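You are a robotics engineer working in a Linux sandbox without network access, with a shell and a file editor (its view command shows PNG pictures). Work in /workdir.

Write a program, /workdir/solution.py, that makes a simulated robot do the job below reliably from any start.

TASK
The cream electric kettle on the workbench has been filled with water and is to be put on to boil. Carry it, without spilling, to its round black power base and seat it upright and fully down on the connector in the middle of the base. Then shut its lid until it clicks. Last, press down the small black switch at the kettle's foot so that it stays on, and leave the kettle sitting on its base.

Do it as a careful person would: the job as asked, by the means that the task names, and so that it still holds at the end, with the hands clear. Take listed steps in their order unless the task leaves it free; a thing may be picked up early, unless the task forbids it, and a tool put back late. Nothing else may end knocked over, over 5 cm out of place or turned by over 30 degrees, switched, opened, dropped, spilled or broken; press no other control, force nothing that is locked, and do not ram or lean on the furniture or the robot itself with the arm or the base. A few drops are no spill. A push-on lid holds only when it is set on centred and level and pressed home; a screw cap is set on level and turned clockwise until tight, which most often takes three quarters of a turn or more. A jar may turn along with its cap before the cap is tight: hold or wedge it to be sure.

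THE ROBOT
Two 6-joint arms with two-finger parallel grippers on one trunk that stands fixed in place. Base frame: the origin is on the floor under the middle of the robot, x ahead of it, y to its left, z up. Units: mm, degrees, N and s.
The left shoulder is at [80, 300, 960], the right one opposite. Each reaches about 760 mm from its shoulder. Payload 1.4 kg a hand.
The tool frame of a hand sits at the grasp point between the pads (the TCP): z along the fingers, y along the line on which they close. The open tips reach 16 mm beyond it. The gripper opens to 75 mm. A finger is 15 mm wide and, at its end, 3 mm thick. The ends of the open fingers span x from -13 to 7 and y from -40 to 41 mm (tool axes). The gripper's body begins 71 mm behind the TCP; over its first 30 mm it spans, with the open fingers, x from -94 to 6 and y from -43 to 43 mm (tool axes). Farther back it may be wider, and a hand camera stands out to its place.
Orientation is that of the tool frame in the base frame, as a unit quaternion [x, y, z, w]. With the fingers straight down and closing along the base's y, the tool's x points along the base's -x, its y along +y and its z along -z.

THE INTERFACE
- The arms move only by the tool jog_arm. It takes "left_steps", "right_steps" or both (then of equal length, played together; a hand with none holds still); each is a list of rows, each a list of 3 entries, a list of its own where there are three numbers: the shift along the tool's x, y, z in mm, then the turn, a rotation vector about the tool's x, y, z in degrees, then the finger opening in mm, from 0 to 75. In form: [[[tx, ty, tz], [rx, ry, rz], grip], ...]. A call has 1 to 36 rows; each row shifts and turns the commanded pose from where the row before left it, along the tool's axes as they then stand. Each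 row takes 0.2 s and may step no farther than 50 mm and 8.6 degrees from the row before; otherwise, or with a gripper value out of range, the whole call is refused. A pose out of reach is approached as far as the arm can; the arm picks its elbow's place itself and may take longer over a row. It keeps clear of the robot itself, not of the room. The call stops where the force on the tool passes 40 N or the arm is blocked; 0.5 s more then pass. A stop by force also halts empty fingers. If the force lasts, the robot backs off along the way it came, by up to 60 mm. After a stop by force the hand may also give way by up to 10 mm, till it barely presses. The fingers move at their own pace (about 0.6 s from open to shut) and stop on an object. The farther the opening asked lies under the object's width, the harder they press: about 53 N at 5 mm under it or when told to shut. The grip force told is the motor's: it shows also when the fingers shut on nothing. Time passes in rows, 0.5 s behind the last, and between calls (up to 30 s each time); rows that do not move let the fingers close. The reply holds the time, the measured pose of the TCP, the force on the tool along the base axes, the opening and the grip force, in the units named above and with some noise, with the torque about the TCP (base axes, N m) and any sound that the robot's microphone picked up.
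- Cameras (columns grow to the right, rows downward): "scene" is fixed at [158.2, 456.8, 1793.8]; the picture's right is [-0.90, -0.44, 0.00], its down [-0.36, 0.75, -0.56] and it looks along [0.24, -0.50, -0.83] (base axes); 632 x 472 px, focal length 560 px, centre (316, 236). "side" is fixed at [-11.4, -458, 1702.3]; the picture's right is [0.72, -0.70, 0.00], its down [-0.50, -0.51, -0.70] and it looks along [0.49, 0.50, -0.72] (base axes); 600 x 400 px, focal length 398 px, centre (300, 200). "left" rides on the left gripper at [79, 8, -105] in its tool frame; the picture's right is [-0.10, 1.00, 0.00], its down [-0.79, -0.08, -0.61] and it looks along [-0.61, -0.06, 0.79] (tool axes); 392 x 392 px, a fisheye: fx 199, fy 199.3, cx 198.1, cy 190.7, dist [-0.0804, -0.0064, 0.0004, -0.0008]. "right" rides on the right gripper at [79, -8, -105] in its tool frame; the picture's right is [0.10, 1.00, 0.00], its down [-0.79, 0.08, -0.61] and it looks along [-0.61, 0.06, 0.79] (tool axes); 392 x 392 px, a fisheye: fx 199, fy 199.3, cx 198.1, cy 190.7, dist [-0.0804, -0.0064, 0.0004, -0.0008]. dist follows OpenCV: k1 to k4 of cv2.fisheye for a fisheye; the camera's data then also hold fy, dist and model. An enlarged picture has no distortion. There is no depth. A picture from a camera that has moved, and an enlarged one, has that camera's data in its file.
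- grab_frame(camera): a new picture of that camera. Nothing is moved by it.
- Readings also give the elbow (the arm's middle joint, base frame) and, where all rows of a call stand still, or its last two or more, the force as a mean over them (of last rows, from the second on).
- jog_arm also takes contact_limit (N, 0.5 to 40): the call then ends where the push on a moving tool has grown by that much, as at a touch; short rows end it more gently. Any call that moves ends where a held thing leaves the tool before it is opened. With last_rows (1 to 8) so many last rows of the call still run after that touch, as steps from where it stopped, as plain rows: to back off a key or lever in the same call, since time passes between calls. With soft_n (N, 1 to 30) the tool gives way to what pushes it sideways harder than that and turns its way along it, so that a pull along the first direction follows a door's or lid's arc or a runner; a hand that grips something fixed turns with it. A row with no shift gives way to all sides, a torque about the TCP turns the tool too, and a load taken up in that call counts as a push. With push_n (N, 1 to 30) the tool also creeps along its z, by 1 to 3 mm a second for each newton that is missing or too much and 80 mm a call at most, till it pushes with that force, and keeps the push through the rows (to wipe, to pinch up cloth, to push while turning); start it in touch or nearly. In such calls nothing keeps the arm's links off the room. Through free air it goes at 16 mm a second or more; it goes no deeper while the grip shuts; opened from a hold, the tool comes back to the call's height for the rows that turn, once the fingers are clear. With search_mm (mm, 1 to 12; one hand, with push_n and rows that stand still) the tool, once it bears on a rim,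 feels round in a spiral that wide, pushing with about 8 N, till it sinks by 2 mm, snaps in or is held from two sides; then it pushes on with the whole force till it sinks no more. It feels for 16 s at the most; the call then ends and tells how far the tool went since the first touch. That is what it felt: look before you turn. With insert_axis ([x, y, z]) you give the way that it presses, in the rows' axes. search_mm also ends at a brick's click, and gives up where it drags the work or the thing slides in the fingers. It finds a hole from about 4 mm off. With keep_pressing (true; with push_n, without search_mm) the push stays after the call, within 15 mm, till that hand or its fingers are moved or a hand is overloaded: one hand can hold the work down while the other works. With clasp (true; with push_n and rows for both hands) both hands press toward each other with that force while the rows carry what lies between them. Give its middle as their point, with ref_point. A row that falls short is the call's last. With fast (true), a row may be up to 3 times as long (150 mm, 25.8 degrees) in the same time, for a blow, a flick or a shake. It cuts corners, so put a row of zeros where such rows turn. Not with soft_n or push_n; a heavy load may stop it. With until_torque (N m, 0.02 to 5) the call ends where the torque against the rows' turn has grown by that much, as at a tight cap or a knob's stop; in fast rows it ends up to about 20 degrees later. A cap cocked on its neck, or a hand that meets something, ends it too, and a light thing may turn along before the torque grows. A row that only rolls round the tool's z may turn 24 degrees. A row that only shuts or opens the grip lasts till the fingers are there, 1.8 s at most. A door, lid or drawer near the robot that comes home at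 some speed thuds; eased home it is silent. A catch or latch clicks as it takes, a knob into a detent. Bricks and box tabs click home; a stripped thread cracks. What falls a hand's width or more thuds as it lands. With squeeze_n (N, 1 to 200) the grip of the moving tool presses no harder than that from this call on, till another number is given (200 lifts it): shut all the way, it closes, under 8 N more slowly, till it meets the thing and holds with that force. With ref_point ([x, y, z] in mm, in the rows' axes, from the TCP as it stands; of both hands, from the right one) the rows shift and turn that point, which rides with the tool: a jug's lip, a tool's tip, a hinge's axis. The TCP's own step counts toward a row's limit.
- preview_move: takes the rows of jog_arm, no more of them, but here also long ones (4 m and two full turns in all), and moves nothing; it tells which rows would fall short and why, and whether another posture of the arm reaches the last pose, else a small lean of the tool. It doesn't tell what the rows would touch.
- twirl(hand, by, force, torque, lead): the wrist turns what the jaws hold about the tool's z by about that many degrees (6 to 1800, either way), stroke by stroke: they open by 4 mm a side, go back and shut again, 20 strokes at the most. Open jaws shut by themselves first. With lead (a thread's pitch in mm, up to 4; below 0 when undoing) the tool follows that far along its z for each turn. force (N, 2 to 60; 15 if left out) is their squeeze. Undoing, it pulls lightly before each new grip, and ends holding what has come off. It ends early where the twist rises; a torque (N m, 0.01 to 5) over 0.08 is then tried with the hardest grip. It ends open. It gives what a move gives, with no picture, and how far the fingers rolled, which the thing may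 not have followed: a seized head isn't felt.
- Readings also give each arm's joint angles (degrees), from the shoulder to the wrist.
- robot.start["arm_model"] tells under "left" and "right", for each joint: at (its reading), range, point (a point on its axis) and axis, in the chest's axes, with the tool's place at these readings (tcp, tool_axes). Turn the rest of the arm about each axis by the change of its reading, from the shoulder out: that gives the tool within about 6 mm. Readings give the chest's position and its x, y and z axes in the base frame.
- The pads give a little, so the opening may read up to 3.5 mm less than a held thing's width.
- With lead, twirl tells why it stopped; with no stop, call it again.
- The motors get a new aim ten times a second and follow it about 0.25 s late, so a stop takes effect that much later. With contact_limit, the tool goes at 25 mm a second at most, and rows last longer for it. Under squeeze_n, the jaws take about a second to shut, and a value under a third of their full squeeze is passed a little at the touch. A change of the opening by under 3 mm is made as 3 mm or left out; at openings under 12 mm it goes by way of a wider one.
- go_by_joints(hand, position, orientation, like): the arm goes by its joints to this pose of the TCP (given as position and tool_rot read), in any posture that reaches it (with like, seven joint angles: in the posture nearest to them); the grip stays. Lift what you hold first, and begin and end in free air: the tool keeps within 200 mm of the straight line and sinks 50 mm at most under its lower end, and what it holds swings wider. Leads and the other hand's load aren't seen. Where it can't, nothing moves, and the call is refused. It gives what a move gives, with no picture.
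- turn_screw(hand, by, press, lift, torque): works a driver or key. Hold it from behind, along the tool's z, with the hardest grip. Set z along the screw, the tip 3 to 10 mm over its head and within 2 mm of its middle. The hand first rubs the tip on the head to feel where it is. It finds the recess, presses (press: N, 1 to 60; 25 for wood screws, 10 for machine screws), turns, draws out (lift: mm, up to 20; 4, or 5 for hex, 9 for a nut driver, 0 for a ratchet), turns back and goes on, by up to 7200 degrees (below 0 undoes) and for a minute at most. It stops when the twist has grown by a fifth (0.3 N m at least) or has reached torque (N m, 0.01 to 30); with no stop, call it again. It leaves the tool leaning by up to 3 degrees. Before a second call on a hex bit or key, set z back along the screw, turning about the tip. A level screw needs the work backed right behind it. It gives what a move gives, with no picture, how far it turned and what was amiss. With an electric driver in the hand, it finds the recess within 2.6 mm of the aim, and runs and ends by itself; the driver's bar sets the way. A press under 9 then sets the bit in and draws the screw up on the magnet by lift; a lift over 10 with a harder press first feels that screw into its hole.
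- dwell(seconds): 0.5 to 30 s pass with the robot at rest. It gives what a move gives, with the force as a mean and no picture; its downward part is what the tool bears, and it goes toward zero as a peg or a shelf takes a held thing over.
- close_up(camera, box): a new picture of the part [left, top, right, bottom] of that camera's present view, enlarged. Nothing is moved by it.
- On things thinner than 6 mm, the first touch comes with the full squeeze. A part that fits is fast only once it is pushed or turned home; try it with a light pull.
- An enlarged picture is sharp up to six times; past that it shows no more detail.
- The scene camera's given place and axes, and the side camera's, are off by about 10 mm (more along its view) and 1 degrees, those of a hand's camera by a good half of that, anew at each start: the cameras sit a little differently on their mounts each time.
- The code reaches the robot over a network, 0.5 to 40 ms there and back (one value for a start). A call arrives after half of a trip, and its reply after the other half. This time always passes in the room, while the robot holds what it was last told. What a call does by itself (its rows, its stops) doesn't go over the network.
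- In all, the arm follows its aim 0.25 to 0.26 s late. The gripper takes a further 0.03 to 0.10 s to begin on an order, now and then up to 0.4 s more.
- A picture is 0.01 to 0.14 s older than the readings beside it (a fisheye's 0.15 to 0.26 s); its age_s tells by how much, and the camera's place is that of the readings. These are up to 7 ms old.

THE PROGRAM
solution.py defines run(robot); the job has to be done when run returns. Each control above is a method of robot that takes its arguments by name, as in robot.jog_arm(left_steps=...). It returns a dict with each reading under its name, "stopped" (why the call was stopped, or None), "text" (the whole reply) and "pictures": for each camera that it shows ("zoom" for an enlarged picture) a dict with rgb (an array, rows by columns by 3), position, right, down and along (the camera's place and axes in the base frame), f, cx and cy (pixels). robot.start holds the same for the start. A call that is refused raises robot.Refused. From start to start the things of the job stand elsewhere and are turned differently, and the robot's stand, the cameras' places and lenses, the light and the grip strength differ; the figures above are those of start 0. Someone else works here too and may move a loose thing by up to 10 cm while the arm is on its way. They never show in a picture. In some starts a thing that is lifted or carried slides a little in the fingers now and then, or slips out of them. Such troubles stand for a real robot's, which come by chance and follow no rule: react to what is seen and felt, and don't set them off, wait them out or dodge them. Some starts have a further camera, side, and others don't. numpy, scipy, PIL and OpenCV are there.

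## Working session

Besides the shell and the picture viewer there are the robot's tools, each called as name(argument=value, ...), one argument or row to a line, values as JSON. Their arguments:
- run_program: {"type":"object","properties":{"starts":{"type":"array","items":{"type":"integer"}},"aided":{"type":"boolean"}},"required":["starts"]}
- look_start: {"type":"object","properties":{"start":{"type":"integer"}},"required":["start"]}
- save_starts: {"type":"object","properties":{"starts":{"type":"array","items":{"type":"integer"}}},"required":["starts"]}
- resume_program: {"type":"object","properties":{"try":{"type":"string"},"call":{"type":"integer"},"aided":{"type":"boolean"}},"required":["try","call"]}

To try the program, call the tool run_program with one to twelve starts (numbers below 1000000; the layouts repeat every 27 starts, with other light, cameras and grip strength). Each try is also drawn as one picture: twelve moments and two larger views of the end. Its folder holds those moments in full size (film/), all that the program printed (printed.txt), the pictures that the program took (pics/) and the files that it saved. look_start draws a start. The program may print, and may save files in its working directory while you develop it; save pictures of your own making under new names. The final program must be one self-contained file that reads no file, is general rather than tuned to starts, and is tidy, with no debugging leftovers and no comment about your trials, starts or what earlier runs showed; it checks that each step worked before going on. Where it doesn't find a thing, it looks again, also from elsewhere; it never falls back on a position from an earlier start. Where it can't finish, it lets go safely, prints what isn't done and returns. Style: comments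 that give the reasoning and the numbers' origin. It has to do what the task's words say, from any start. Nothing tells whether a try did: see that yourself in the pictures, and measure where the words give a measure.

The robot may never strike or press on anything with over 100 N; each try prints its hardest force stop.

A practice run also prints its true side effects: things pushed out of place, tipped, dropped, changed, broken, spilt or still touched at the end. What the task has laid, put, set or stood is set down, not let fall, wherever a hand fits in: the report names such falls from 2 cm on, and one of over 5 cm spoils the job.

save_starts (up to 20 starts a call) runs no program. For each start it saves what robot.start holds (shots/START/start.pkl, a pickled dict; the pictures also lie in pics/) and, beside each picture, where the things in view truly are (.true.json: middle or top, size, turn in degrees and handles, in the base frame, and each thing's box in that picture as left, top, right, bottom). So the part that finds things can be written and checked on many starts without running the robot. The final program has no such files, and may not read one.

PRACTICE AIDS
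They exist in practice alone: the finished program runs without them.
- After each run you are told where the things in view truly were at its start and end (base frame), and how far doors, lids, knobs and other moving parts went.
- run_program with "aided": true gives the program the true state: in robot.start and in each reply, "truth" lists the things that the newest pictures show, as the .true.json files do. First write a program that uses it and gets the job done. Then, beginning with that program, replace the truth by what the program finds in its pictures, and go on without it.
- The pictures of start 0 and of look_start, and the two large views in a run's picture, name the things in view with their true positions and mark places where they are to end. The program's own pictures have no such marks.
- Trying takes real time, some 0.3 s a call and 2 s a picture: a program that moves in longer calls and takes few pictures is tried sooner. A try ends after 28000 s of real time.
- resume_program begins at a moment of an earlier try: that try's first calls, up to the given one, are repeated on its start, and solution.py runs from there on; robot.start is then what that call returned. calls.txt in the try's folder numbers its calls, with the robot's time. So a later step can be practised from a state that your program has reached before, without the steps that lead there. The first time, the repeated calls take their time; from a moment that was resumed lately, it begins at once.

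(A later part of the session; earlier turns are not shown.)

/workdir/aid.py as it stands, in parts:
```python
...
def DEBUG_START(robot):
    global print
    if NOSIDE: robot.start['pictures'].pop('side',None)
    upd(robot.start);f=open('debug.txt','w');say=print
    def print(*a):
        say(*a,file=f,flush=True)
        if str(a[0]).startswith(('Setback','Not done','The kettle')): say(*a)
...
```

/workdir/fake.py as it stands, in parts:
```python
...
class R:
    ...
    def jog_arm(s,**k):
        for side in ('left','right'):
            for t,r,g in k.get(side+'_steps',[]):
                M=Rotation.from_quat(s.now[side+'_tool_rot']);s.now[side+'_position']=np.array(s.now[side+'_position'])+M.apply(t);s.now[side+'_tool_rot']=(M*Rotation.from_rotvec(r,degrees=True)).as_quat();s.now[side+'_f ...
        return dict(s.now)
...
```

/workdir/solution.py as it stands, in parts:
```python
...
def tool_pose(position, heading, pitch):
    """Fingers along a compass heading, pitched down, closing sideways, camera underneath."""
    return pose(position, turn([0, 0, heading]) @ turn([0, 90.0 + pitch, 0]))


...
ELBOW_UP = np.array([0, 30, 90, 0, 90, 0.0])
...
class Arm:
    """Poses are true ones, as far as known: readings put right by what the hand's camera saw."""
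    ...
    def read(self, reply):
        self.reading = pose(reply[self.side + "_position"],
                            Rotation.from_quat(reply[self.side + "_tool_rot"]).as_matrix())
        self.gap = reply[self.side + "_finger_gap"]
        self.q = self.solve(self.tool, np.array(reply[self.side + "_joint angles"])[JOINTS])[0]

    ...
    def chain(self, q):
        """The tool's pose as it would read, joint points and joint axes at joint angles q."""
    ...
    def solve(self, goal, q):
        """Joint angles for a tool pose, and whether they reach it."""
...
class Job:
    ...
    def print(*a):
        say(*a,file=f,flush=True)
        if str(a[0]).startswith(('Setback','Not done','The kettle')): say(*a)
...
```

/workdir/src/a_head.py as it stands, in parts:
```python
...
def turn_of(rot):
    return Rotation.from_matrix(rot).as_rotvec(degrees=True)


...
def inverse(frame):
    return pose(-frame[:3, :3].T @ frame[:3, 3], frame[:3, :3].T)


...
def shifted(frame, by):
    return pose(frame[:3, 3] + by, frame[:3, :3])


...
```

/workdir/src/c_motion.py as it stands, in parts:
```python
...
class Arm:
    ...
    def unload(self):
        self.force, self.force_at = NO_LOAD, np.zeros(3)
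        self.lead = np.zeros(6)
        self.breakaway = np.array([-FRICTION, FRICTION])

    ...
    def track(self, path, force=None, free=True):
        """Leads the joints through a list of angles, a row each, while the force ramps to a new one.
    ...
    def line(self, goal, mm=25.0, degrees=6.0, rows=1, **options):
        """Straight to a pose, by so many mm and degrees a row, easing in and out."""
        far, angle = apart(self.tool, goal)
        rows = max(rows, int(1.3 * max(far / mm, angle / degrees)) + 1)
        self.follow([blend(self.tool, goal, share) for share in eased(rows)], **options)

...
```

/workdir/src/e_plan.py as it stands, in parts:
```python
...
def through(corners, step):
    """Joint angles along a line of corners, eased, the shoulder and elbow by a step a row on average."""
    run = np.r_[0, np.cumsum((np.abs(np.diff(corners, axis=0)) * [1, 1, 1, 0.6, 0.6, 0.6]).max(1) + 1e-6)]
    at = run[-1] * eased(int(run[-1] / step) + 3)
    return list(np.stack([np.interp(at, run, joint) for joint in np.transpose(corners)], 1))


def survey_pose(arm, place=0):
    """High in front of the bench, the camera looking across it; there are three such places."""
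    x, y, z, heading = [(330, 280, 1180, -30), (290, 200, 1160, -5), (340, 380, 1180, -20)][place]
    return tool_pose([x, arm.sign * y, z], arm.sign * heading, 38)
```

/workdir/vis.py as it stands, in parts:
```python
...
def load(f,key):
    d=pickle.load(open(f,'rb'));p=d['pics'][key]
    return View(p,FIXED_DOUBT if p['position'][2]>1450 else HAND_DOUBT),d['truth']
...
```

```bash
cd /workdir && grep -n "out of reach" runs/022_start7/debug.txt | head -3 | sed -e 's/| TRUE.*sw//' | cut -c1-700; grep -c "out of reach" runs/0{18,19,20,22}*/debug.txt | grep -v ":0"; grep -v "^  angle\|^  route\|^  L\|search" runs/022_start7/debug.txt | sed -n '/FAULT NOW/,$p' | head -32 | sed -e 's/| TRUE.*sw//' -e 's/  */ /g' | cut -c1-170
```

```text
133:  . 135.7 r p [ 570. -104.  997.] e [-3.1  1.4 -5.2] [0.5 3.1 0.3] W 0 F -0.5 tr [-0.1  0.   0.1 -2.   0.3 -1.4] gap 52.0/0  0.0 right hand out of reach, approached as far as the arm can: row 1 (row 1: the arm can't take that pose from this posture; short by 0.0 mm and 3.0 degrees)
140:  . 146.1 r p [ 629. -211. 1178.] e [-29.8   1.2  39.6] [-0.3 -0.2  0.6] W 0 F 0.0 tr [ -0.6   2.6   7.2 -12.1  -0.1  -1.2] gap 0.0/37  0.0 right hand out of reach, approached as far as the arm can: row 29 (row 29: the arm is stretched; short by 11.0 mm and 0.0 degrees)
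144:  . 147.7 r p [ 631. -205. 1179.] e [-28.6   8.4  77.1] [-0.4  1.2  0.6] W 0 F -1.6 tr [ -1.9  -9.1  41.1 -35.8  -0.9  -1.3] gap 0.0/37  0.0 right hand out of reach, approached as far as the arm can: row 1 (row 1: the arm is stretched; short by 12.0 mm and 0.0 degrees)
runs/022_start7/debug.txt:32
FAULT NOW
 . 60.8 r p [ 577. -54. 1053.] e [ 5.9 49.8 52.6] [ -0.2 -16.6 1.5] W 14 F -10.0 tr [-6.1 -0.6 2.8 11.9 -5.5 6.9] gap 41.5/0 0.0
 . 63.3 r p [ 576. -105. 1157.] e [ 4.5 -1.3 156.2] [ -0.5 -37.4 -0.2] W 14 F -1.7 tr [-0.2 5.6 4.6 21. -2. 10.5] gap 0.0/41 -0.0
Setback: the kettle has slipped out of the fingers
 . 66.3 r p [ 577. -106. 1049.] e [ 6.1 -2. 48.2] [ 0.9 -8.9 -0.2] W 0 F 6.5 tr [0.3 2.6 1.4 4.7 0.1 0.3] gap 0.0/41 -0.0
 . 67.8 r p [ 578. -110. 1028.] e [ 7.1 -6. 27.7] [ 0.3 -5.4 -1. ] W 0 F 1.7 tr [ 0.6 1.5 0.9 2.6 -0.3 0.5] gap 52.4/0 -0.0
 . 70.4 r p [ 546. -163. 1027.] e [-0.6 0.1 -2. ] [-0.3 0.1 0.2] W 0 F -0.9 tr [-0.3 -0.8 0.7 -1. -0.2 0.5] gap 52.4/0 -0.0
 . 73.2 l p [ 331. 280. 1180.] e [ 1.3 0.4 -0.4] [ 0. 0.4 -0.1] W 0 F -3.6 tr [-0.2 0.2 -0.3 0.3 -0.4 -0.2] gap 75.1/0 -0.0
 . 77.8 r p [ 328. -279. 1185.] e [-1.5 0.8 5. ] [-0.2 -0.7 0.1] W 0 F -1.5 tr [-0.5 -0.6 0.1 0.2 0.2 -0.3] gap 52.4/0 -0.0
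PLAN takes [-1. 9.9 -1. 35.8] puts [[-1.0, -175.0], [-1.0, -175.0], [-1.0, -175.0], [15.0, 150.0]] -> 15.4 right B [ 671. -177. 875.] 150
 . 92.8 l p [ 389. 107. 1111.] e [-0.3 -0.1 1.2] [ 0.1 -0.4 -0.1] W 0 F 1.6 tr [ 0.1 0.4 0.4 -0.6 0.1 0.5] gap 75.1/0 -0.0
 . 97.2 r p [ 425. -1. 1037.] e [-1.7 1.1 -3.7] [-0. 0.4 0.1] W 0 F 2.8 tr [-0. 0.6 0.5 -0.9 0. 0.1] gap 52.4/0 -0.0
 . 100.4 r p [504. 10. 983.] e [-0.1 -2.4 -0.5] [ 0. 0.3 -0.2] W 0 F 1.1 tr [-0.3 0.9 -0.4 -1.1 -0.3 -0.5] gap 52.4/0 -0.0
 . 102.8 r p [519. 19. 972.] e [ 1.3 -1.6 0.3] [-0. -0.1 -0. ] W 0 F 1.0 tr [-0.2 0.8 -0.5 -1. 0.2 -0.4] gap 52.4/0 -0.0
 . 104.8 r p [526. 24. 971.] e [ 0.6 -1.7 -0.6] [-0.4 -0.2 -0.1] W 0 F 1.4 tr [-0.3 0.8 -0.6 0.3 -0.3 -0.1] gap 52.4/0 -0.0
 . 106.7 r p [562. 47. 968.] e [ 0.6 -0.3 -0.4] [-0.1 -0.2 0.1] W 0 F 1.4 tr [-0.2 0.7 -0.6 0.5 -0.2 0.3] gap 52.4/0 -0.0
 . 108.8 r p [569. 52. 967.] e [-0.6 -0.3 -0.4] [ 0. -0.2 -0.2] W 0 F 0.8 tr [-0.3 0.7 -0.9 1. -0.4 0.1] gap 52.4/0 -0.0
 . 110.5 r p [568. 53. 968.] e [-0.3 0.8 0.7] [ 0. -0.1 -0. ] W 0 F 0.4 tr [-0.1 0. 0.1 0. -0.1 0. ] gap 52.4/0 -0.0
 . 111.9 r p [569. 52. 967.] e [ 0.4 -0.6 -0. ] [ 1.3 0.8 -0.6] W 0 F -0.3 tr [ 0.1 0. 0.1 -0.1 -0.4 -1.6] gap 23.5/53 -0.0
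 . 115.5 r p [572. 49. 973.] e [ 1.9 -1.5 6.2] [-0. -1.2 -0.5] W 14 F -16.0 tr [ 0. 0.3 0. 0.8 -0.4 0.8] gap 23.5/53 0.0
 . 118.7 r p [ 581. 20. 1019.] e [ 0.9 -0.6 -0.9] [-0.6 -0.4 -0. ] W 14 F -18.3 tr [-0.2 -1.4 -1. 0.9 -0.6 1.2] gap 23.5/52 0.0
 . 121.7 r p [ 575. -39. 1024.] e [-0.4 -0.6 4.9] [ 0. -0.8 -0.1] W 14 F -14.8 tr [-0.2 -0.9 0.8 -0.1 -0.7 0.5] gap 23.5/53 0.0
 . 124.7 r p [ 567. -78. 1023.] e [-0.7 0.4 3.7] [ 0.1 -0.4 0.7] W 14 F -12.8 tr [-0.1 1.2 -0.6 0.9 0.1 0.5] gap 23.1/53 0.0
 . 127.4 r p [ 573. -105. 1020.] e [ 0.6 -0. 0.3] [ 0. 0.4 -0.4] W 14 F -12.6 tr [-0.2 1.3 -0.5 0.4 -0.4 1.1] gap 23.1/53 0.0
 . 130.4 r p [ 572. -102. 999.] e [-0.5 2. 1.5] [ 0. -0.1 0.4] W 14 F -9.8 tr [ 0.1 1.4 1.1 -0.4 -0.1 0.5] gap 23.1/53 0.0
 . 133.4 r p [ 570. -103. 993.] e [-2.7 1.3 -5. ] [0.5 3.1 0.4] W 0 F 1.1 tr [-0. -0.1 0.2 -1.9 0.3 -1.5] gap 22.1/53 0.0
 . 135.7 r p [ 570. -104. 997.] e [-3.1 1.4 -5.2] [0.5 3.1 0.3] W 0 F -0.5 tr [-0.1 0. 0.1 -2. 0.3 -1.4] gap 52.0/0 0.0 right hand out of reach, approached as far as the 
 . 138.2 r p [ 539. -158. 997.] e [-0.9 -0.2 -0.4] [0.6 3.6 0.2] W 0 F -1.0 tr [-0.1 -0.5 1.8 -4.5 -0. -1.6] gap 52.0/0 0.0
PRESSER right room gap heading pitch [ 30.2 18.5 225. 25. 0. ]
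 . 146.1 r p [ 629. -211. 1178.] e [-29.8 1.2 39.6] [-0.3 -0.2 0.6] W 0 F 0.0 tr [ -0.6 2.6 7.2 -12.1 -0.1 -1.2] gap 0.0/37 0.0 right hand out of reach, approached as far
 . 147.7 r p [ 631. -205. 1179.] e [-28.6 8.4 77.1] [-0.4 1.2 0.6] W 0 F -1.6 tr [ -1.9 -9.1 41.1 -35.8 -0.9 -1.3] gap 0.0/37 0.0 right hand out of reach, approached as f
 . 148.5 r p [ 631. -204. 1177.] e [-28.2 9.6 75.1] [-0.4 1.4 0.7] W 0 F -1.1 tr [ -2.6 -13.7 40.8 -35.6 -1.7 -1.4] gap 0.0/37 0.0 right hand out of reach, approached as 
```

```bash
cd /workdir && cat fake.py | head -40; cat > t12.py <<'E'
import pickle
exec(open('solution.py').read())
class R: start=pickle.load(open('shots/7/start.pkl','rb'))
a=Arm(R,'right');print(a.limits,a.points)
for p in ([629,-211,1178],[659,-212,1138],[659,-213,1102],[661,-214,1080]):
    g=tool_pose(p,15,25);q,ok=a.solve(g,ELBOW_UP);P=a.chain(q)[1];print(p,q,ok,np.linalg.norm(P[3]-P[1]),np.linalg.norm(P[2]-P[1])+np.linalg.norm(P[3]-P[2]))
E
python3 t12.py; grep -v "^  angle\|^  route\|^  L\|search" runs/022_start7/debug.txt | sed -n '/ 146.1 /,$p' | head -12 | sed -e 's/| TRUE.*sw//' -e 's/  */ /g' -e 's/right hand out of reach, approached as far as the arm can//'| cut -c1-250;  grep -A6 PRESSER runs/020_start7/debug.txt | grep -v "^  angle\|^  route\|^  L\|search" | head -5 | cut -c1-150
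```

```text
"""Dry run for crashes: replays saved pictures, the arm goes where it is told."""
import sys,pickle,numpy as np,os
from scipy.spatial.transform import Rotation
G={};exec(open('/workdir/solution.py').read(),G);os.makedirs('/tmp/fk',exist_ok=True);os.chdir('/tmp/fk')
class R:
    class Refused(Exception): pass
    def __init__(s,i):
        s.start=pickle.load(open(f'/workdir/shots/{i}/start.pkl','rb'));s.now=dict(s.start);s.now['text']=''
    def jog_arm(s,**k):
        for side in ('left','right'):
            for t,r,g in k.get(side+'_steps',[]):
                M=Rotation.from_quat(s.now[side+'_tool_rot']);s.now[side+'_position']=np.array(s.now[side+'_position'])+M.apply(t);s.now[side+'_tool_rot']=(M*Rotation.from_rotvec(r,degrees=True)).as_quat();s.now[side+'_finger_gap']=g
        return dict(s.now)
    def grab_frame(s,camera): return dict(s.now)
    def close_up(s,camera,box): return dict(s.now,pictures=dict(zoom=s.start['pictures'][camera]))
G['run'](R(int(sys.argv[1])))
[[-148.  -88.    2.  -88.    2. -118.]
 [ 173.  118.  175.   88.  178.  118.]] [[  60.1 -300.   919.2]
 [  80.1 -299.9  960.1]
 [ 199.4 -299.3 1195.6]
 [ 441.2 -298.2 1123.9]
 [ 479.8 -298.1 1049.4]
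 [ 439.8 -298.  1014.6]]
[629, -211, 1178] [ 7.1 34.4 35.2 45.6 82.8 -3.4] True 507.16175161282297 516.203428851711
[659, -212, 1138] [ 6.5 37.4 40.5 37.3 82.3 -3.6] True 502.1624858954058 516.2034288517109
[659, -213, 1102] [ 6.4 32.7 56.9 25.6 82.2 -3.7] True 480.0138105811618 516.2034288517106
[661, -214, 1080] [ 6.2 32.  63.2 20.1 82.1 -3.7] True 468.8861005884723 516.2034288517108
 . 146.1 r p [ 629. -211. 1178.] e [-29.8 1.2 39.6] [-0.3 -0.2 0.6] W 0 F 0.0 tr [ -0.6 2.6 7.2 -12.1 -0.1 -1.2] gap 0.0/37 0.0 : row 29 (row 29: the arm is stretched; short by 11.0 mm and 0.0 degrees)
 . 147.7 r p [ 631. -205. 1179.] e [-28.6 8.4 77.1] [-0.4 1.2 0.6] W 0 F -1.6 tr [ -1.9 -9.1 41.1 -35.8 -0.9 -1.3] gap 0.0/37 0.0 : row 1 (row 1: the arm is stretched; short by 12.0 mm and 0.0 degrees)
 . 148.5 r p [ 631. -204. 1177.] e [-28.2 9.6 75.1] [-0.4 1.4 0.7] W 0 F -1.1 tr [ -2.6 -13.7 40.8 -35.6 -1.7 -1.4] gap 0.0/37 0.0 : row 1 (row 1: the arm is stretched; short by 39.0 mm and 1.0 degrees)
 . 150.0 r p [ 612. -199. 1102.] e [-49.8 16.2 14.9] [-0.9 13. 0.7] W -3 F 1.5 tr [ -2.3 -2.4 17.4 -26.9 -1.1 -1.3] gap 0.0/37 0.0
 . 151.6 r p [ 619. -198. 1136.] e [-43.2 17.1 48.2] [-0.3 8.1 0.6] W 0 F -2.0 tr [ -2.4 -3.4 23.7 -28.2 -1.2 -1.4] gap 0.0/37 0.0
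 . 152.4 r p [ 611. -194. 1156.] e [-16.4 30.9 9.9] [-0.3 8.2 1. ] W 0 F -0.6 tr [ -4. -16.5 37.5 -29.6 -2.4 -2.2] gap 0.0/37 0.0 : row 1 (row 1: the arm can't take that pose from this posture; short by 16.0 mm and 2.0 degrees)
 . 156.4 l p [ 329. 279. 1181.] e [-1.1 -0.8 1. ] [-0. -0.5 -0. ] W 0 F -2.4 tr [-0.3 -0.1 -0.7 0.6 -0.3 -0.3] gap 75.1/0 0.0
 . 157.2 r p [ 610. -200. 1163.] e [279.8 79.9 -17.4] [ 5.4 -5.2 -15.6] W 0 F -0.3 tr [-18.5 -65.1 69.5 4.1 -24.2 -29.1] gap 0.0/37 0.0 : row 1 (row 1: the arm can't take that pose from this posture; short by 25.0 mm and 2.0 degrees)
PRESSER right room gap heading pitch [ 29.4 18. 225. 25. 0. ]
 . 159.5 r p [ 612. -200. 1164.] e [-49.3 14.2 26.3] [ 1. 6.1 -1. ] W 0 F -0.7 tr [ -3.5 -6.3 19.9 -17.5 -5. -8.2] gap 0.0/37 0.0 : row 1 (row 1: the arm can't take that pose from this posture; short by 38.0 mm and 2.0 degrees)
 . 161.2 r p [ 608. -199. 1174.] e [-53.7 15.4 73.5] [ 1.4 5.4 -1.3] W 0 F -0.2 tr [ -3.7 -8. 37.8 -39. -5.3 -8.7] gap 0.0/37 0.0 : row 1 (row 1: the arm can't take that pose from this posture; short by 21.0 mm and 1.0 degrees)
 . 161.9 r p [ 605. -199. 1178.] e [-56.7 15.4 77.5] [ 1.5 5.2 -1.3] W 0 F 0.3 tr [ -3.8 -9.7 37.5 -39.2 -5.3 -8.8] gap 0.0/37 0.0 : row 1 (row 1: the arm can't take that pose from this posture; short by 39.0 mm and 1.0 degrees)
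PRESSER right room gap heading pitch [ 27.1  18.5 225.   25.    0. ]
  . 82.1 r p [ 557. -149. 1169.] e [ 0.6  0.3 -1.4] [0.  0.6 0.2] W 0 F -4.1 tr [-0.2  0.2  0.2 -1.2 -0.4 -0.4] gap 0.0/40 | TRUE K-B [-1.2  0.4 16.1]
  . 84.8 r p [ 586. -169. 1163.] e [-2.5 -0.4 -2.5] [-0.2  0.4  0. ] W 0 F -4.2 tr [-0.2  0.8 -0.9  0.4 -0.4 -0.4] gap 0.0/41 | TRUE K-B [-1.2  0.4 16
--
PRESSER left room gap heading pitch [ 24.6  27.1 165.   30.   45. ]
```

```bash
cd /workdir && cat > exp1.py <<'E'
def run(robot):
    DEBUG_START(robot)
    a=Arm(robot,'right')
    def ex(r): return [l for l in r['text'].splitlines() if not l.startswith(('t:','left_','right_','chest'))],r.get('stopped'),[k for k in r if not k.startswith(('left','right','chest'))]
    def rows(cmds):
        out=[];c=a.command
        for g in cmds:
            s=inverse(c)@g;out.append([s[:3,3].tolist(),turn_of(s[:3,:3]).tolist(),75]);c=g
        return out
    a.line(shifted(a.tool,[-20,0,110]));a.line(survey_pose(a))
    q0=a.q.copy();print('q0',q0)
    for name,j,vals,base in (('elbow',2,range(50,12,-2),[7,20,50,0,83,0]),('pitch+',3,range(60,92,2),[7,20,90,60,83,0]),('pitch-',3,range(-60,-92,-2),[7,60,110,-60,83,0]),('yaw-',4,range(30,0,-2),[7,20,90,0,30,0]),('yaw+',4,range(150,182,2),[7,20,90,0,150,0])):
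        Q=[]
        for v in vals: q=np.array(base,float);q[j]=v;Q.append(q)
        r=robot.preview_move(right_steps=rows([a.chain(q)[0] for q in Q]));print(name,list(vals)[0],r['text'][:500])
    g=tool_pose([570,-103,993],60,-11);q,ok=a.solve(g,ELBOW_UP);print('that pose',q,ok)
    r=robot.preview_move(right_steps=rows([a.chain(q)[0]]));print(r['text'][:500],list(r))
    # real out-of-reach row
    a.track(through([a.q,np.array([7,15,50,10,83,0.])],4))
    r=robot.jog_arm(right_steps=[[[-10,0,10],[0,0,0],75]]*12);print(ex(r));a.read(r);print('q',a.q,r['right_joint angles'])
    for q in ([7,15,55,10,83,0.],[7,15,55,10,83,0.],[7,16,58,10,83,0.]):
        g=a.chain(np.array(q))[0];t=r['t']
        r=robot.go_by_joints(hand='right',position=g[:3,3].tolist(),orientation=Rotation.from_matrix(g[:3,:3]).as_quat().tolist());a.read(r)
        print('gbj',r['t']-t,ex(r),a.q-q,a.reading[:3,3]-g[:3,3]);a.command=g
    a.unload()
    for q in (q0,[7,20,90,0,83,0.],q0,[-10,30,90,20,60,20.]): a.track(through([a.q,np.array(q)],4))
E
./build.sh src/a_head.py src/b_shapes.py src/b_vision.py src/c_motion.py src/d_eyes.py src/e_plan.py aid.py exp1.py
```

```text
(no output)
```

run_program(
  starts=[7],
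  aided=true,
)

```text
start 7: the program ran to its end; ended at 26 s after 17 calls; force stops 0; side effects: none; picture: runs/023_start7/film.png
truly, at the start (base frame, mm): kettle middle [597.0, 53.0, 957.0], turned 176.0 degrees; kettle base top [676.0, -177.0, 876.0], turned -81.0 degrees; kettle lid middle [575.0, 54.0, 1115.0], turned to 81.9 degrees (shut 0.0, open 82.0); kettle switch middle [580.0, 151.0, 881.0], turned to -0.0 degrees (shut 0.0, open 14.0); plastic sheet middle [587.0, 312.0, 860.0], turned -89.0 degrees; blister mould middle [586.0, 457.0, 862.0], turned -89.0 degrees; radio volume knob middle [615.0, -480.0, 915.0], turned to 0.0 degrees (shut 0.0, open 270.0); radio middle [666.0, -427.0, 955.0], turned -89.0 degrees; kettle base middle [676.0, -177.0, 871.0], turned 99.0 degrees; radio tuning knob middle [615.0, -527.0, 915.0], turned to 0.0 degrees (shut 0.0, open 270.0); tea drawer middle [676.0, -297.0, 724.0], slid to 0.0 (shut 0.0, open 330.0); scenery drawer middle [671.0, 233.0, 724.0], slid to 0.0 (shut 0.0, open 330.0); vacuum former vacuum key middle [736.0, 253.0, 901.0], slid to -0.0 (shut 0.0, open 3.0); vacuum former power switch middle [734.0, 403.0, 901.0], turned to -12.0 degrees (shut -12.0, open 12.0); filament spool middle [594.0, 622.0, 892.0], turned 121.0 degrees; battery charger volts knob middle [818.0, -343.0, 937.0], turned to 0.0 degrees (shut 0.0, open 270.0)
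truly, at the end (base frame, mm): kettle middle [597.0, 53.0, 957.0], turned 176.0 degrees; kettle base top [676.0, -177.0, 876.0], turned -81.0 degrees; kettle lid middle [575.0, 54.0, 1115.0], turned to 81.9 degrees (shut 0.0, open 82.0); kettle switch middle [580.0, 151.0, 881.0], turned to -0.0 degrees (shut 0.0, open 14.0); radio middle [666.0, -427.0, 955.0], turned -89.0 degrees; kettle base middle [676.0, -177.0, 871.0], turned 99.0 degrees; plastic sheet middle [587.0, 312.0, 860.0], turned -89.0 degrees; radio volume knob middle [615.0, -480.0, 915.0], turned to 0.0 degrees (shut 0.0, open 270.0); radio tuning knob middle [615.0, -527.0, 915.0], turned to 0.0 degrees (shut 0.0, open 270.0); tea drawer middle [676.0, -297.0, 724.0], slid to 0.0 (shut 0.0, open 330.0); blister mould middle [586.0, 457.0, 862.0], turned -89.0 degrees; battery charger volts knob middle [818.0, -343.0, 937.0], turned to 0.0 degrees (shut 0.0, open 270.0); battery charger amps knob middle [819.0, -428.0, 937.0], turned to 0.0 degrees (shut 0.0, open 270.0); scenery drawer middle [671.0, 233.0, 724.0], slid to 0.0 (shut 0.0, open 330.0); vacuum former vacuum key middle [736.0, 253.0, 901.0], slid to -0.0 (shut 0.0, open 3.0); vacuum former power switch middle [734.0, 403.0, 901.0], turned to -12.0 degrees (shut -12.0, open 12.0)
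truly, parts that move: kettle lid turns from 0 (shut) to 82 (open) degrees: 81.9 at the start, 81.9 to 81.9 on the way, 81.9 at the end; kettle switch turns from 0 (shut) to 14 (open) degrees: -0 at the start, -0 to -0 on the way, -0 at the end; radio volume knob turns from 0 (shut) to 270 (open) degrees: 0 at the start, 0 to 0 on the way, 0 at the end; radio tuning knob turns from 0 (shut) to 270 (open) degrees: 0 at the start, 0 to 0 on the way, 0 at the end; tea drawer slides from 0 (shut) to 330 (open) mm: 0 at the start, 0 to 0 on the way, 0 at the end; scenery drawer slides from 0 (shut) to 330 (open) mm: 0 at the start, 0 to 0 on the way, 0 at the end; vacuum former vacuum key slides from 0 (shut) to 3 (open) mm: -0 at the start, -0 to -0 on the way, -0 at the end; vacuum former power switch turns from -12 (shut) to 12 (open) degrees: -12 at the start, -12 to -12 on the way, -12 at the end
```

```bash
cd /workdir && sed -e 's/| TRUE.*sw//' -e 's/  */ /g' runs/023_start7/debug.txt | cut -c1-520
```

```text
 . 2.0 r p [ 373. -298. 995.] e [-0.7 -0.3 0.7] [ 0. -0. 0.1] W 0 F -1.8 tr [ 0. -0.7 -0.7 0.4 -0. 0.1] gap 75.1/0 -0.0
 . 5.3 r p [ 331. -280. 1184.] e [ 0.7 -0.1 3.7] [-0.2 -0.9 -0. ] W 0 F -0.2 tr [-0.3 -0.4 -0.4 -0.1 -0.4 -0.4] gap 75.1/0 -0.0
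q0 [-10. -18.8 82.8 70.7 59.6 -27.4]
elbow 50 every row is in reach
pitch+ 60 right hand would fall short: row 16 (row 16: joint 4 at its end (1 is at the shoulder); short by 9.0 mm and 2.0 degrees; no clear posture reaches the last pose from here; it does with the tool turned by [11.0, -9.0, -5.0] degrees about the base axes)
pitch- -60 right hand would fall short: row 16 (row 16: joint 4 at its end (1 is at the shoulder); short by 5.0 mm and 2.0 degrees; no clear posture reaches the last pose from here; it does with the tool turned by [-1.0, 11.0, -11.0] degrees about the base axes)
yaw- 30 every row is in reach
yaw+ 150 right hand would fall short: row 16 (row 16: joint 5 at its end (1 is at the shoulder); short by 5.0 mm and 2.0 degrees; no clear posture reaches the last pose from here; it does with the tool turned by [13.0, 2.0, 6.0] degrees about the base axes)
that pose [ 6.5 38.7 112.2 -79. 37.9 14.5] True
every row is in reach ['stopped', 'text', 'every row is in reach', 'truth', 'pictures']
 . 8.9 r p [ 583. -214. 1386.] e [ 2.4 1.4 -6. ] [-0. 1.1 0.3] W 0 F -4.4 tr [ 0.2 0.4 -0.3 -0.9 0.5 0.2] gap 75.1/0 -0.0
(['right hand out of reach, approached as far as the arm can: row 2 (row 2: the arm is stretched; short by 3.0 mm and 0.0 degrees)', "right joints allow a turn about the tool's z of: [110.0, -110.0]"], None, ['stopped', 'text', 't', 'truth', 'pictures'])
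q [ 7.3 31.6 16. 27.6 83.1 0.2] [7.3, 31.2, 0.0, 16.6, 27.3, 83.2, 0.1]
gbj 1.0999999999999996 ([], None, ['stopped', 'text', 't', 'truth', 'pictures']) [ 0. 0.6 0.5 -0.6 -0.2 0.1] [ 5.1 1.7 -7. ]
gbj 0.8000000000000007 ([], None, ['stopped', 'text', 't', 'truth', 'pictures']) [ 0.1 0.6 0.9 -0.4 0. 0.1] [ 6.3 1.8 -11.5]
gbj 0.7999999999999989 ([], None, ['stopped', 'text', 't', 'truth', 'pictures']) [ 0.1 -0.4 -0.3 -0.4 0.1 0.1] [-3.1 0.7 7.6]
 . 15.7 r p [ 329. -281. 1183.] e [-2. -0.7 -0.9] [-0.1 0.1 -0. ] W 0 F 2.7 tr [-0. -0.4 0.3 0.3 -0.3 -0.1] gap 75.1/0 -0.0
 . 19.1 r p [ 624. -209. 1056.] e [ 0.3 0.9 -2. ] [-0. 0.3 0. ] W 0 F 1.6 tr [ 0.1 0.5 0.5 -0.7 0.3 0.3] gap 75.1/0 -0.0
 . 22.4 r p [ 331. -280. 1185.] e [ 0.4 -0.2 1.6] [-0.1 -0.3 -0.5] W 0 F -1.2 tr [-0.3 -0.2 -0.6 0.7 -0.8 -0.6] gap 75.1/0 -0.0
 . 26.2 r p [ 567. -294. 932.] e [-0.1 -2.6 1.9] [ 0.2 -0.4 -0.1] W 0 F 2.3 tr [ 0.1 0.8 0.3 -0.4 0.1 0.4] gap 75.1/0 -0.0
```

```bash
cd /workdir && ls && cat mk.sh && wc -l src/*.py aid.py && cat src/a_head.py src/c_motion.py
```

```text
__pycache__
aid.py
aid_job.py
build.sh
cal_job.py
col_job.py
dev.py
ed.py
exp1.py
fake.py
grip_job.py
kin.py
lg.py
lift_job.py
lk.py
lv.sh
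lw.sh
mk.sh
mont.py
montage.py
off.py
pics
reach.py
rect.py
runs
shapefit.py
shots
show_truth.py
sn.py
solution.py
src
src_bak1
start0
summ.py
t1.py
t10.py
t11.py
t12.py
t2.py
t3.py
t4.py
t5.py
t6.py
t7.py
t8.py
t9.py
v
vis.py
./build.sh src/a_head.py src/b_shapes.py src/b_vision.py src/c_motion.py src/d_eyes.py src/e_plan.py src/f_job.py aid.py && python3 -m py_compile solution.py
   82 src/a_head.py
  223 src/b_shapes.py
  285 src/b_vision.py
  193 src/c_motion.py
  138 src/d_eyes.py
  195 src/e_plan.py
  352 src/f_job.py
   72 aid.py
 1540 total
from collections import namedtuple
from contextlib import suppress
from itertools import product

import cv2
import numpy as np
from scipy.interpolate import CubicSpline
from scipy.spatial.transform import Rotation

UP = np.array([0.0, 0.0, 1.0])


class Setback(Exception):
    """A step did not work; the job looks again and may try anew."""


# ---------------------------------------------------------------- poses (4 x 4, mm)

def unit(vectors):
    return vectors / (np.linalg.norm(vectors, axis=-1, keepdims=True) + 1e-12)


def turn(rotvec_deg):
    return Rotation.from_rotvec(np.asarray(rotvec_deg, float), degrees=True).as_matrix()


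def turn_of(rot):
    return Rotation.from_matrix(rot).as_rotvec(degrees=True)


def pose(position, rot=np.eye(3)):
    out = np.eye(4)
    out[:3, :3], out[:3, 3] = rot, position
    return out


def inverse(frame):
    return pose(-frame[:3, :3].T @ frame[:3, 3], frame[:3, :3].T)


def apply(frame, points):
    return np.asarray(points, float) @ frame[:3, :3].T + frame[:3, 3]


def shifted(frame, by):
    return pose(frame[:3, 3] + by, frame[:3, :3])


def backed(frame, mm):
    """A tool pose drawn back along its fingers."""
    return shifted(frame, -mm * frame[:3, 2])


def blend(a, b, share):
    return pose(a[:3, 3] + share * (b[:3, 3] - a[:3, 3]),
                a[:3, :3] @ turn(share * turn_of(a[:3, :3].T @ b[:3, :3])))


def apart(a, b):
    """Distance and angle between two poses."""
    return np.linalg.norm(a[:3, 3] - b[:3, 3]), np.linalg.norm(turn_of(a[:3, :3].T @ b[:3, :3]))


def upright(position, yaw):
    return pose(position, turn([0, 0, yaw]))


def yaw_of(frame):
    return np.degrees(np.arctan2(frame[1, 0], frame[0, 0]))


def tilt_of(frame):
    return np.degrees(np.arccos(min(1.0, frame[2, 2])))


def wrapped(angle):
    return (angle + 180.0) % 360.0 - 180.0


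def tool_pose(position, heading, pitch):
    """Fingers along a compass heading, pitched down, closing sideways, camera underneath."""
    return pose(position, turn([0, 0, heading]) @ turn([0, 90.0 + pitch, 0]))


# ---------------------------------------------------------------- the arms
# The joints are springs with friction. So each joint is aimed beyond its goal: by what the load
# will bend it, and by what it was last found to trail in that direction.

JOINTS = [0, 1, 3, 4, 5, 6]                  # the model's third joint is a dummy
STIFFNESS = np.array([80, 80, 80, 10, 10, 10.0])        # N m / rad, from sag against read force
FRICTION = np.array([0.25, 0.8, 0.7, 0.5, 0.35, 0.35])  # degrees by which a joint trails its aim
MOST_LEAD = np.array([1.2, 4, 3, 6, 3, 5.0])            # more than this means it leans on something
ELBOW_UP = np.array([0, 30, 90, 0, 90, 0.0])
NO_LOAD = np.zeros(3)
FULL_SQUEEZE = 200                           # the value that lifts the limit


class Arm:
    """Poses are true ones, as far as known: readings put right by what the hand's camera saw."""

    def __init__(self, robot, side):
        self.robot, self.side = robot, side
        self.sign = 1 if side == "left" else -1
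        model = robot.start["arm_model"][side]
        chest = np.array(robot.start["chest position"])
        self.zero = np.array(model["at"])[JOINTS]
        self.limits = np.array(model["range"])[JOINTS].T
        self.points = np.array(model["point"])[JOINTS] + chest
        self.axes = unit(np.array(model["axis"])[JOINTS])
        self.rest = pose(np.array(model["tcp"]) + chest,
                         Rotation.from_matrix(np.array(model["tool_axes"]).T).as_matrix())
        self.shift, self.twist = np.zeros(3), np.eye(3)
        self.unseen = 1.0                        # 0 to 1: how much the hand has done since it was seen
        self.read(robot.start)
        self.command, self.goal = self.reading, self.q
        self.mount = inverse(self.reading) @ View(robot.start["pictures"][side], HAND_DOUBT).frame
        self.grip, self.heard = 75.0, ""
        self.unload()

    def unload(self):
        self.force, self.force_at = NO_LOAD, np.zeros(3)
        self.lead = np.zeros(6)
        self.breakaway = np.array([-FRICTION, FRICTION])

    def read(self, reply):
        self.reading = pose(reply[self.side + "_position"],
                            Rotation.from_quat(reply[self.side + "_tool_rot"]).as_matrix())
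        self.gap = reply[self.side + "_finger_gap"]
        self.q = self.solve(self.tool, np.array(reply[self.side + "_joint angles"])[JOINTS])[0]

    def true(self, reading):
        return pose(reading[:3, 3] + self.shift, reading[:3, :3] @ self.twist)

    @property
    def tool(self):
        return self.true(self.reading)

    def seen_at(self, tool):
        self.shift, self.twist = tool[:3, 3] - self.reading[:3, 3], self.reading[:3, :3].T @ tool[:3, :3]
        self.unseen = 0.0

    def chain(self, q):
        """The tool's pose as it would read, joint points and joint axes at joint angles q."""
        rots = turn(self.axes * (q - self.zero)[:, None])
        rot, shift = np.eye(3), np.zeros(3)
        points, axes = np.empty((6, 3)), np.empty((6, 3))
        for i in range(6):
            points[i], axes[i] = rot @ self.points[i] + shift, rot @ self.axes[i]
            rot = rot @ rots[i]
            shift = points[i] - rot @ self.points[i]
        return pose(shift, rot) @ self.rest, points, axes

    def solve(self, goal, q):
        """Joint angles for a tool pose, and whether they reach it."""
        q = np.array(q, float)
        for _ in range(25):
            reading, points, axes = self.chain(q)
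            tool = self.true(reading)
            miss = np.r_[goal[:3, 3] - tool[:3, 3],
                         200 * np.radians(turn_of(goal[:3, :3] @ tool[:3, :3].T))]
            if np.linalg.norm(miss) < 0.05:
                break
            jac = np.vstack([np.cross(axes, reading[:3, 3] - points).T, 200 * axes.T])
            step = np.degrees(np.linalg.solve(jac.T @ jac + 30 * np.eye(6), jac.T @ miss))
            q = np.clip(q + step * min(1.0, 25 / (np.abs(step).max() + 1e-9)), *self.limits)
        return q, np.linalg.norm(miss) < 1.0

    def yielding(self, q, force, at):
        """Degrees by which each joint's aim must lead for the tool to exert a force at a point."""
        reading, points, axes = self.chain(q)
        lever = (apply(self.true(reading), at) - self.shift - points) / 1000
        return np.degrees(np.sum(axes * np.cross(lever, force), 1) / STIFFNESS)

    def room(self, goal, force=NO_LOAD, at=np.zeros(3)):
        """Degrees left to the nearest joint limit at a pose, below zero if out of reach."""
        q, reached = self.solve(goal, ELBOW_UP)
        if not reached:
            return -1.0
        both = np.array([q, q + self.yielding(q, force, at)])
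        return float(np.minimum(both - self.limits[0], self.limits[1] - both).min())

    def balls(self, q=None, gap=None):
        """Balls (x, y, z, radius) that roughly fill the arm and its hand."""
        reading, joints, _ = self.chain(self.q if q is None else q)
        links = np.concatenate([np.linspace(a, b, 7) for a, b in zip(joints[1:4], joints[2:5])])
        hand = hand_balls(self.gap if gap is None else gap)
        return np.r_[np.c_[links + self.shift, np.full(len(links), 42)],
                     np.c_[apply(self.true(reading), hand[:, :3]), hand[:, 3]]]

    def send(self, commands, still=1, **options):
        rows = []
        for goal in commands:
            mm, degrees = apart(self.command, goal)
            start, parts = self.command, int(max(mm / 45, degrees / 8)) + 1
            for part in range(1, parts + 1):
                to = blend(start, goal, part / parts)
                step = inverse(self.command) @ to
                rows.append([step[:3, 3].tolist(), turn_of(step[:3, :3]).tolist(), self.grip])
                self.command = to
        rows += [[[0, 0, 0], [0, 0, 0], self.grip]] * still
        for first in range(0, len(rows), 36):
            reply = self.robot.jog_arm(**{self.side + "_steps": rows[first:first + 36]}, **options)
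            self.read(reply)
            self.heard += reply["text"]
            DEBUG(self, reply)
            if reply["stopped"]:
                self.command, self.goal = self.reading, self.q
                self.unload()
                raise Setback(f"{self.side} arm {reply['stopped']}")

    def track(self, path, force=None, free=True):
        """Leads the joints through a list of angles, a row each, while the force ramps to a new one.

        Only in free air does a joint's trailing tell of its friction.
        """
        force = self.force if force is None else np.asarray(force, float)
        commands, last, way = [], self.q, np.zeros(6)
        for i, q in enumerate(path):
            if free:
                moving = np.abs(q - last) > 0.08
                way = np.where(moving, np.sign(q - last), way)
                last = np.where(moving, q, last)
                self.lead = np.select([way > 0, way < 0], self.breakaway[::-1], self.lead)
            now = self.force + (force - self.force) * (i + 1) / len(path)
            aim = np.clip(q + self.yielding(q, now, self.force_at) + self.lead,
                          self.limits[0] + 0.5, self.limits[1] - 0.5)
            commands.append(self.chain(aim)[0])
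        self.unseen = max(self.unseen, min(1.0, self.unseen + 0.25 + np.abs(path[-1] - self.q).max() / 40))
        self.force, self.goal = force, path[-1]
        DEBUG_TRACK(self, way, aim, path[-1])
        self.send(commands)
        if free:
            trail = np.clip(aim - self.q - self.yielding(self.q, force, self.force_at), -MOST_LEAD, MOST_LEAD)
            low, high = self.breakaway
            self.breakaway = np.array([
                np.select([way < 0, way > 0], [trail, np.clip(low, trail - 3 * FRICTION, trail - FRICTION)], low),
                np.select([way > 0, way < 0], [trail, np.clip(high, trail + FRICTION, trail + 3 * FRICTION)], high)])

    def follow(self, poses, **options):
        path, q = [], self.q
        for goal in poses:
            q = self.solve(goal, q)[0]
            mm, degrees = apart(self.true(self.chain(q)[0]), goal)
            if mm > 8 or degrees > 4:
                raise Setback(f"the {self.side} arm cannot reach {goal[:3, 3].round()}")
            path.append(q)
        self.track(path, **options)

    def line(self, goal, mm=25.0, degrees=6.0, rows=1, **options):
        """Straight to a pose, by so many mm and degrees a row, easing in and out."""
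        far, angle = apart(self.tool, goal)
        rows = max(rows, int(1.3 * max(far / mm, angle / degrees)) + 1)
        self.follow([blend(self.tool, goal, share) for share in eased(rows)], **options)

    def settle(self, goal, mm=1.5, degrees=1.0, tries=3):
        for _ in range(tries):
            far, angle = apart(self.tool, goal)
            if far < mm and angle < degrees:
                break
            self.line(goal, mm=10, degrees=2.5)

    def relax(self):
        """Takes the force off little by little, so that nothing springs or falls."""
        self.lead = np.zeros(6)
        self.track([self.goal] * (2 + int(np.linalg.norm(self.force) / 1.5)), force=NO_LOAD, free=False)
        self.unload()

    def set_grip(self, opening, squeeze=FULL_SQUEEZE):
        self.grip = float(opening)
        self.send([], still=3, squeeze_n=squeeze)


def eased(rows):
    share = np.arange(1, rows + 1) / rows
    return share - 0.6 * np.sin(2 * np.pi * share) / (2 * np.pi)
```

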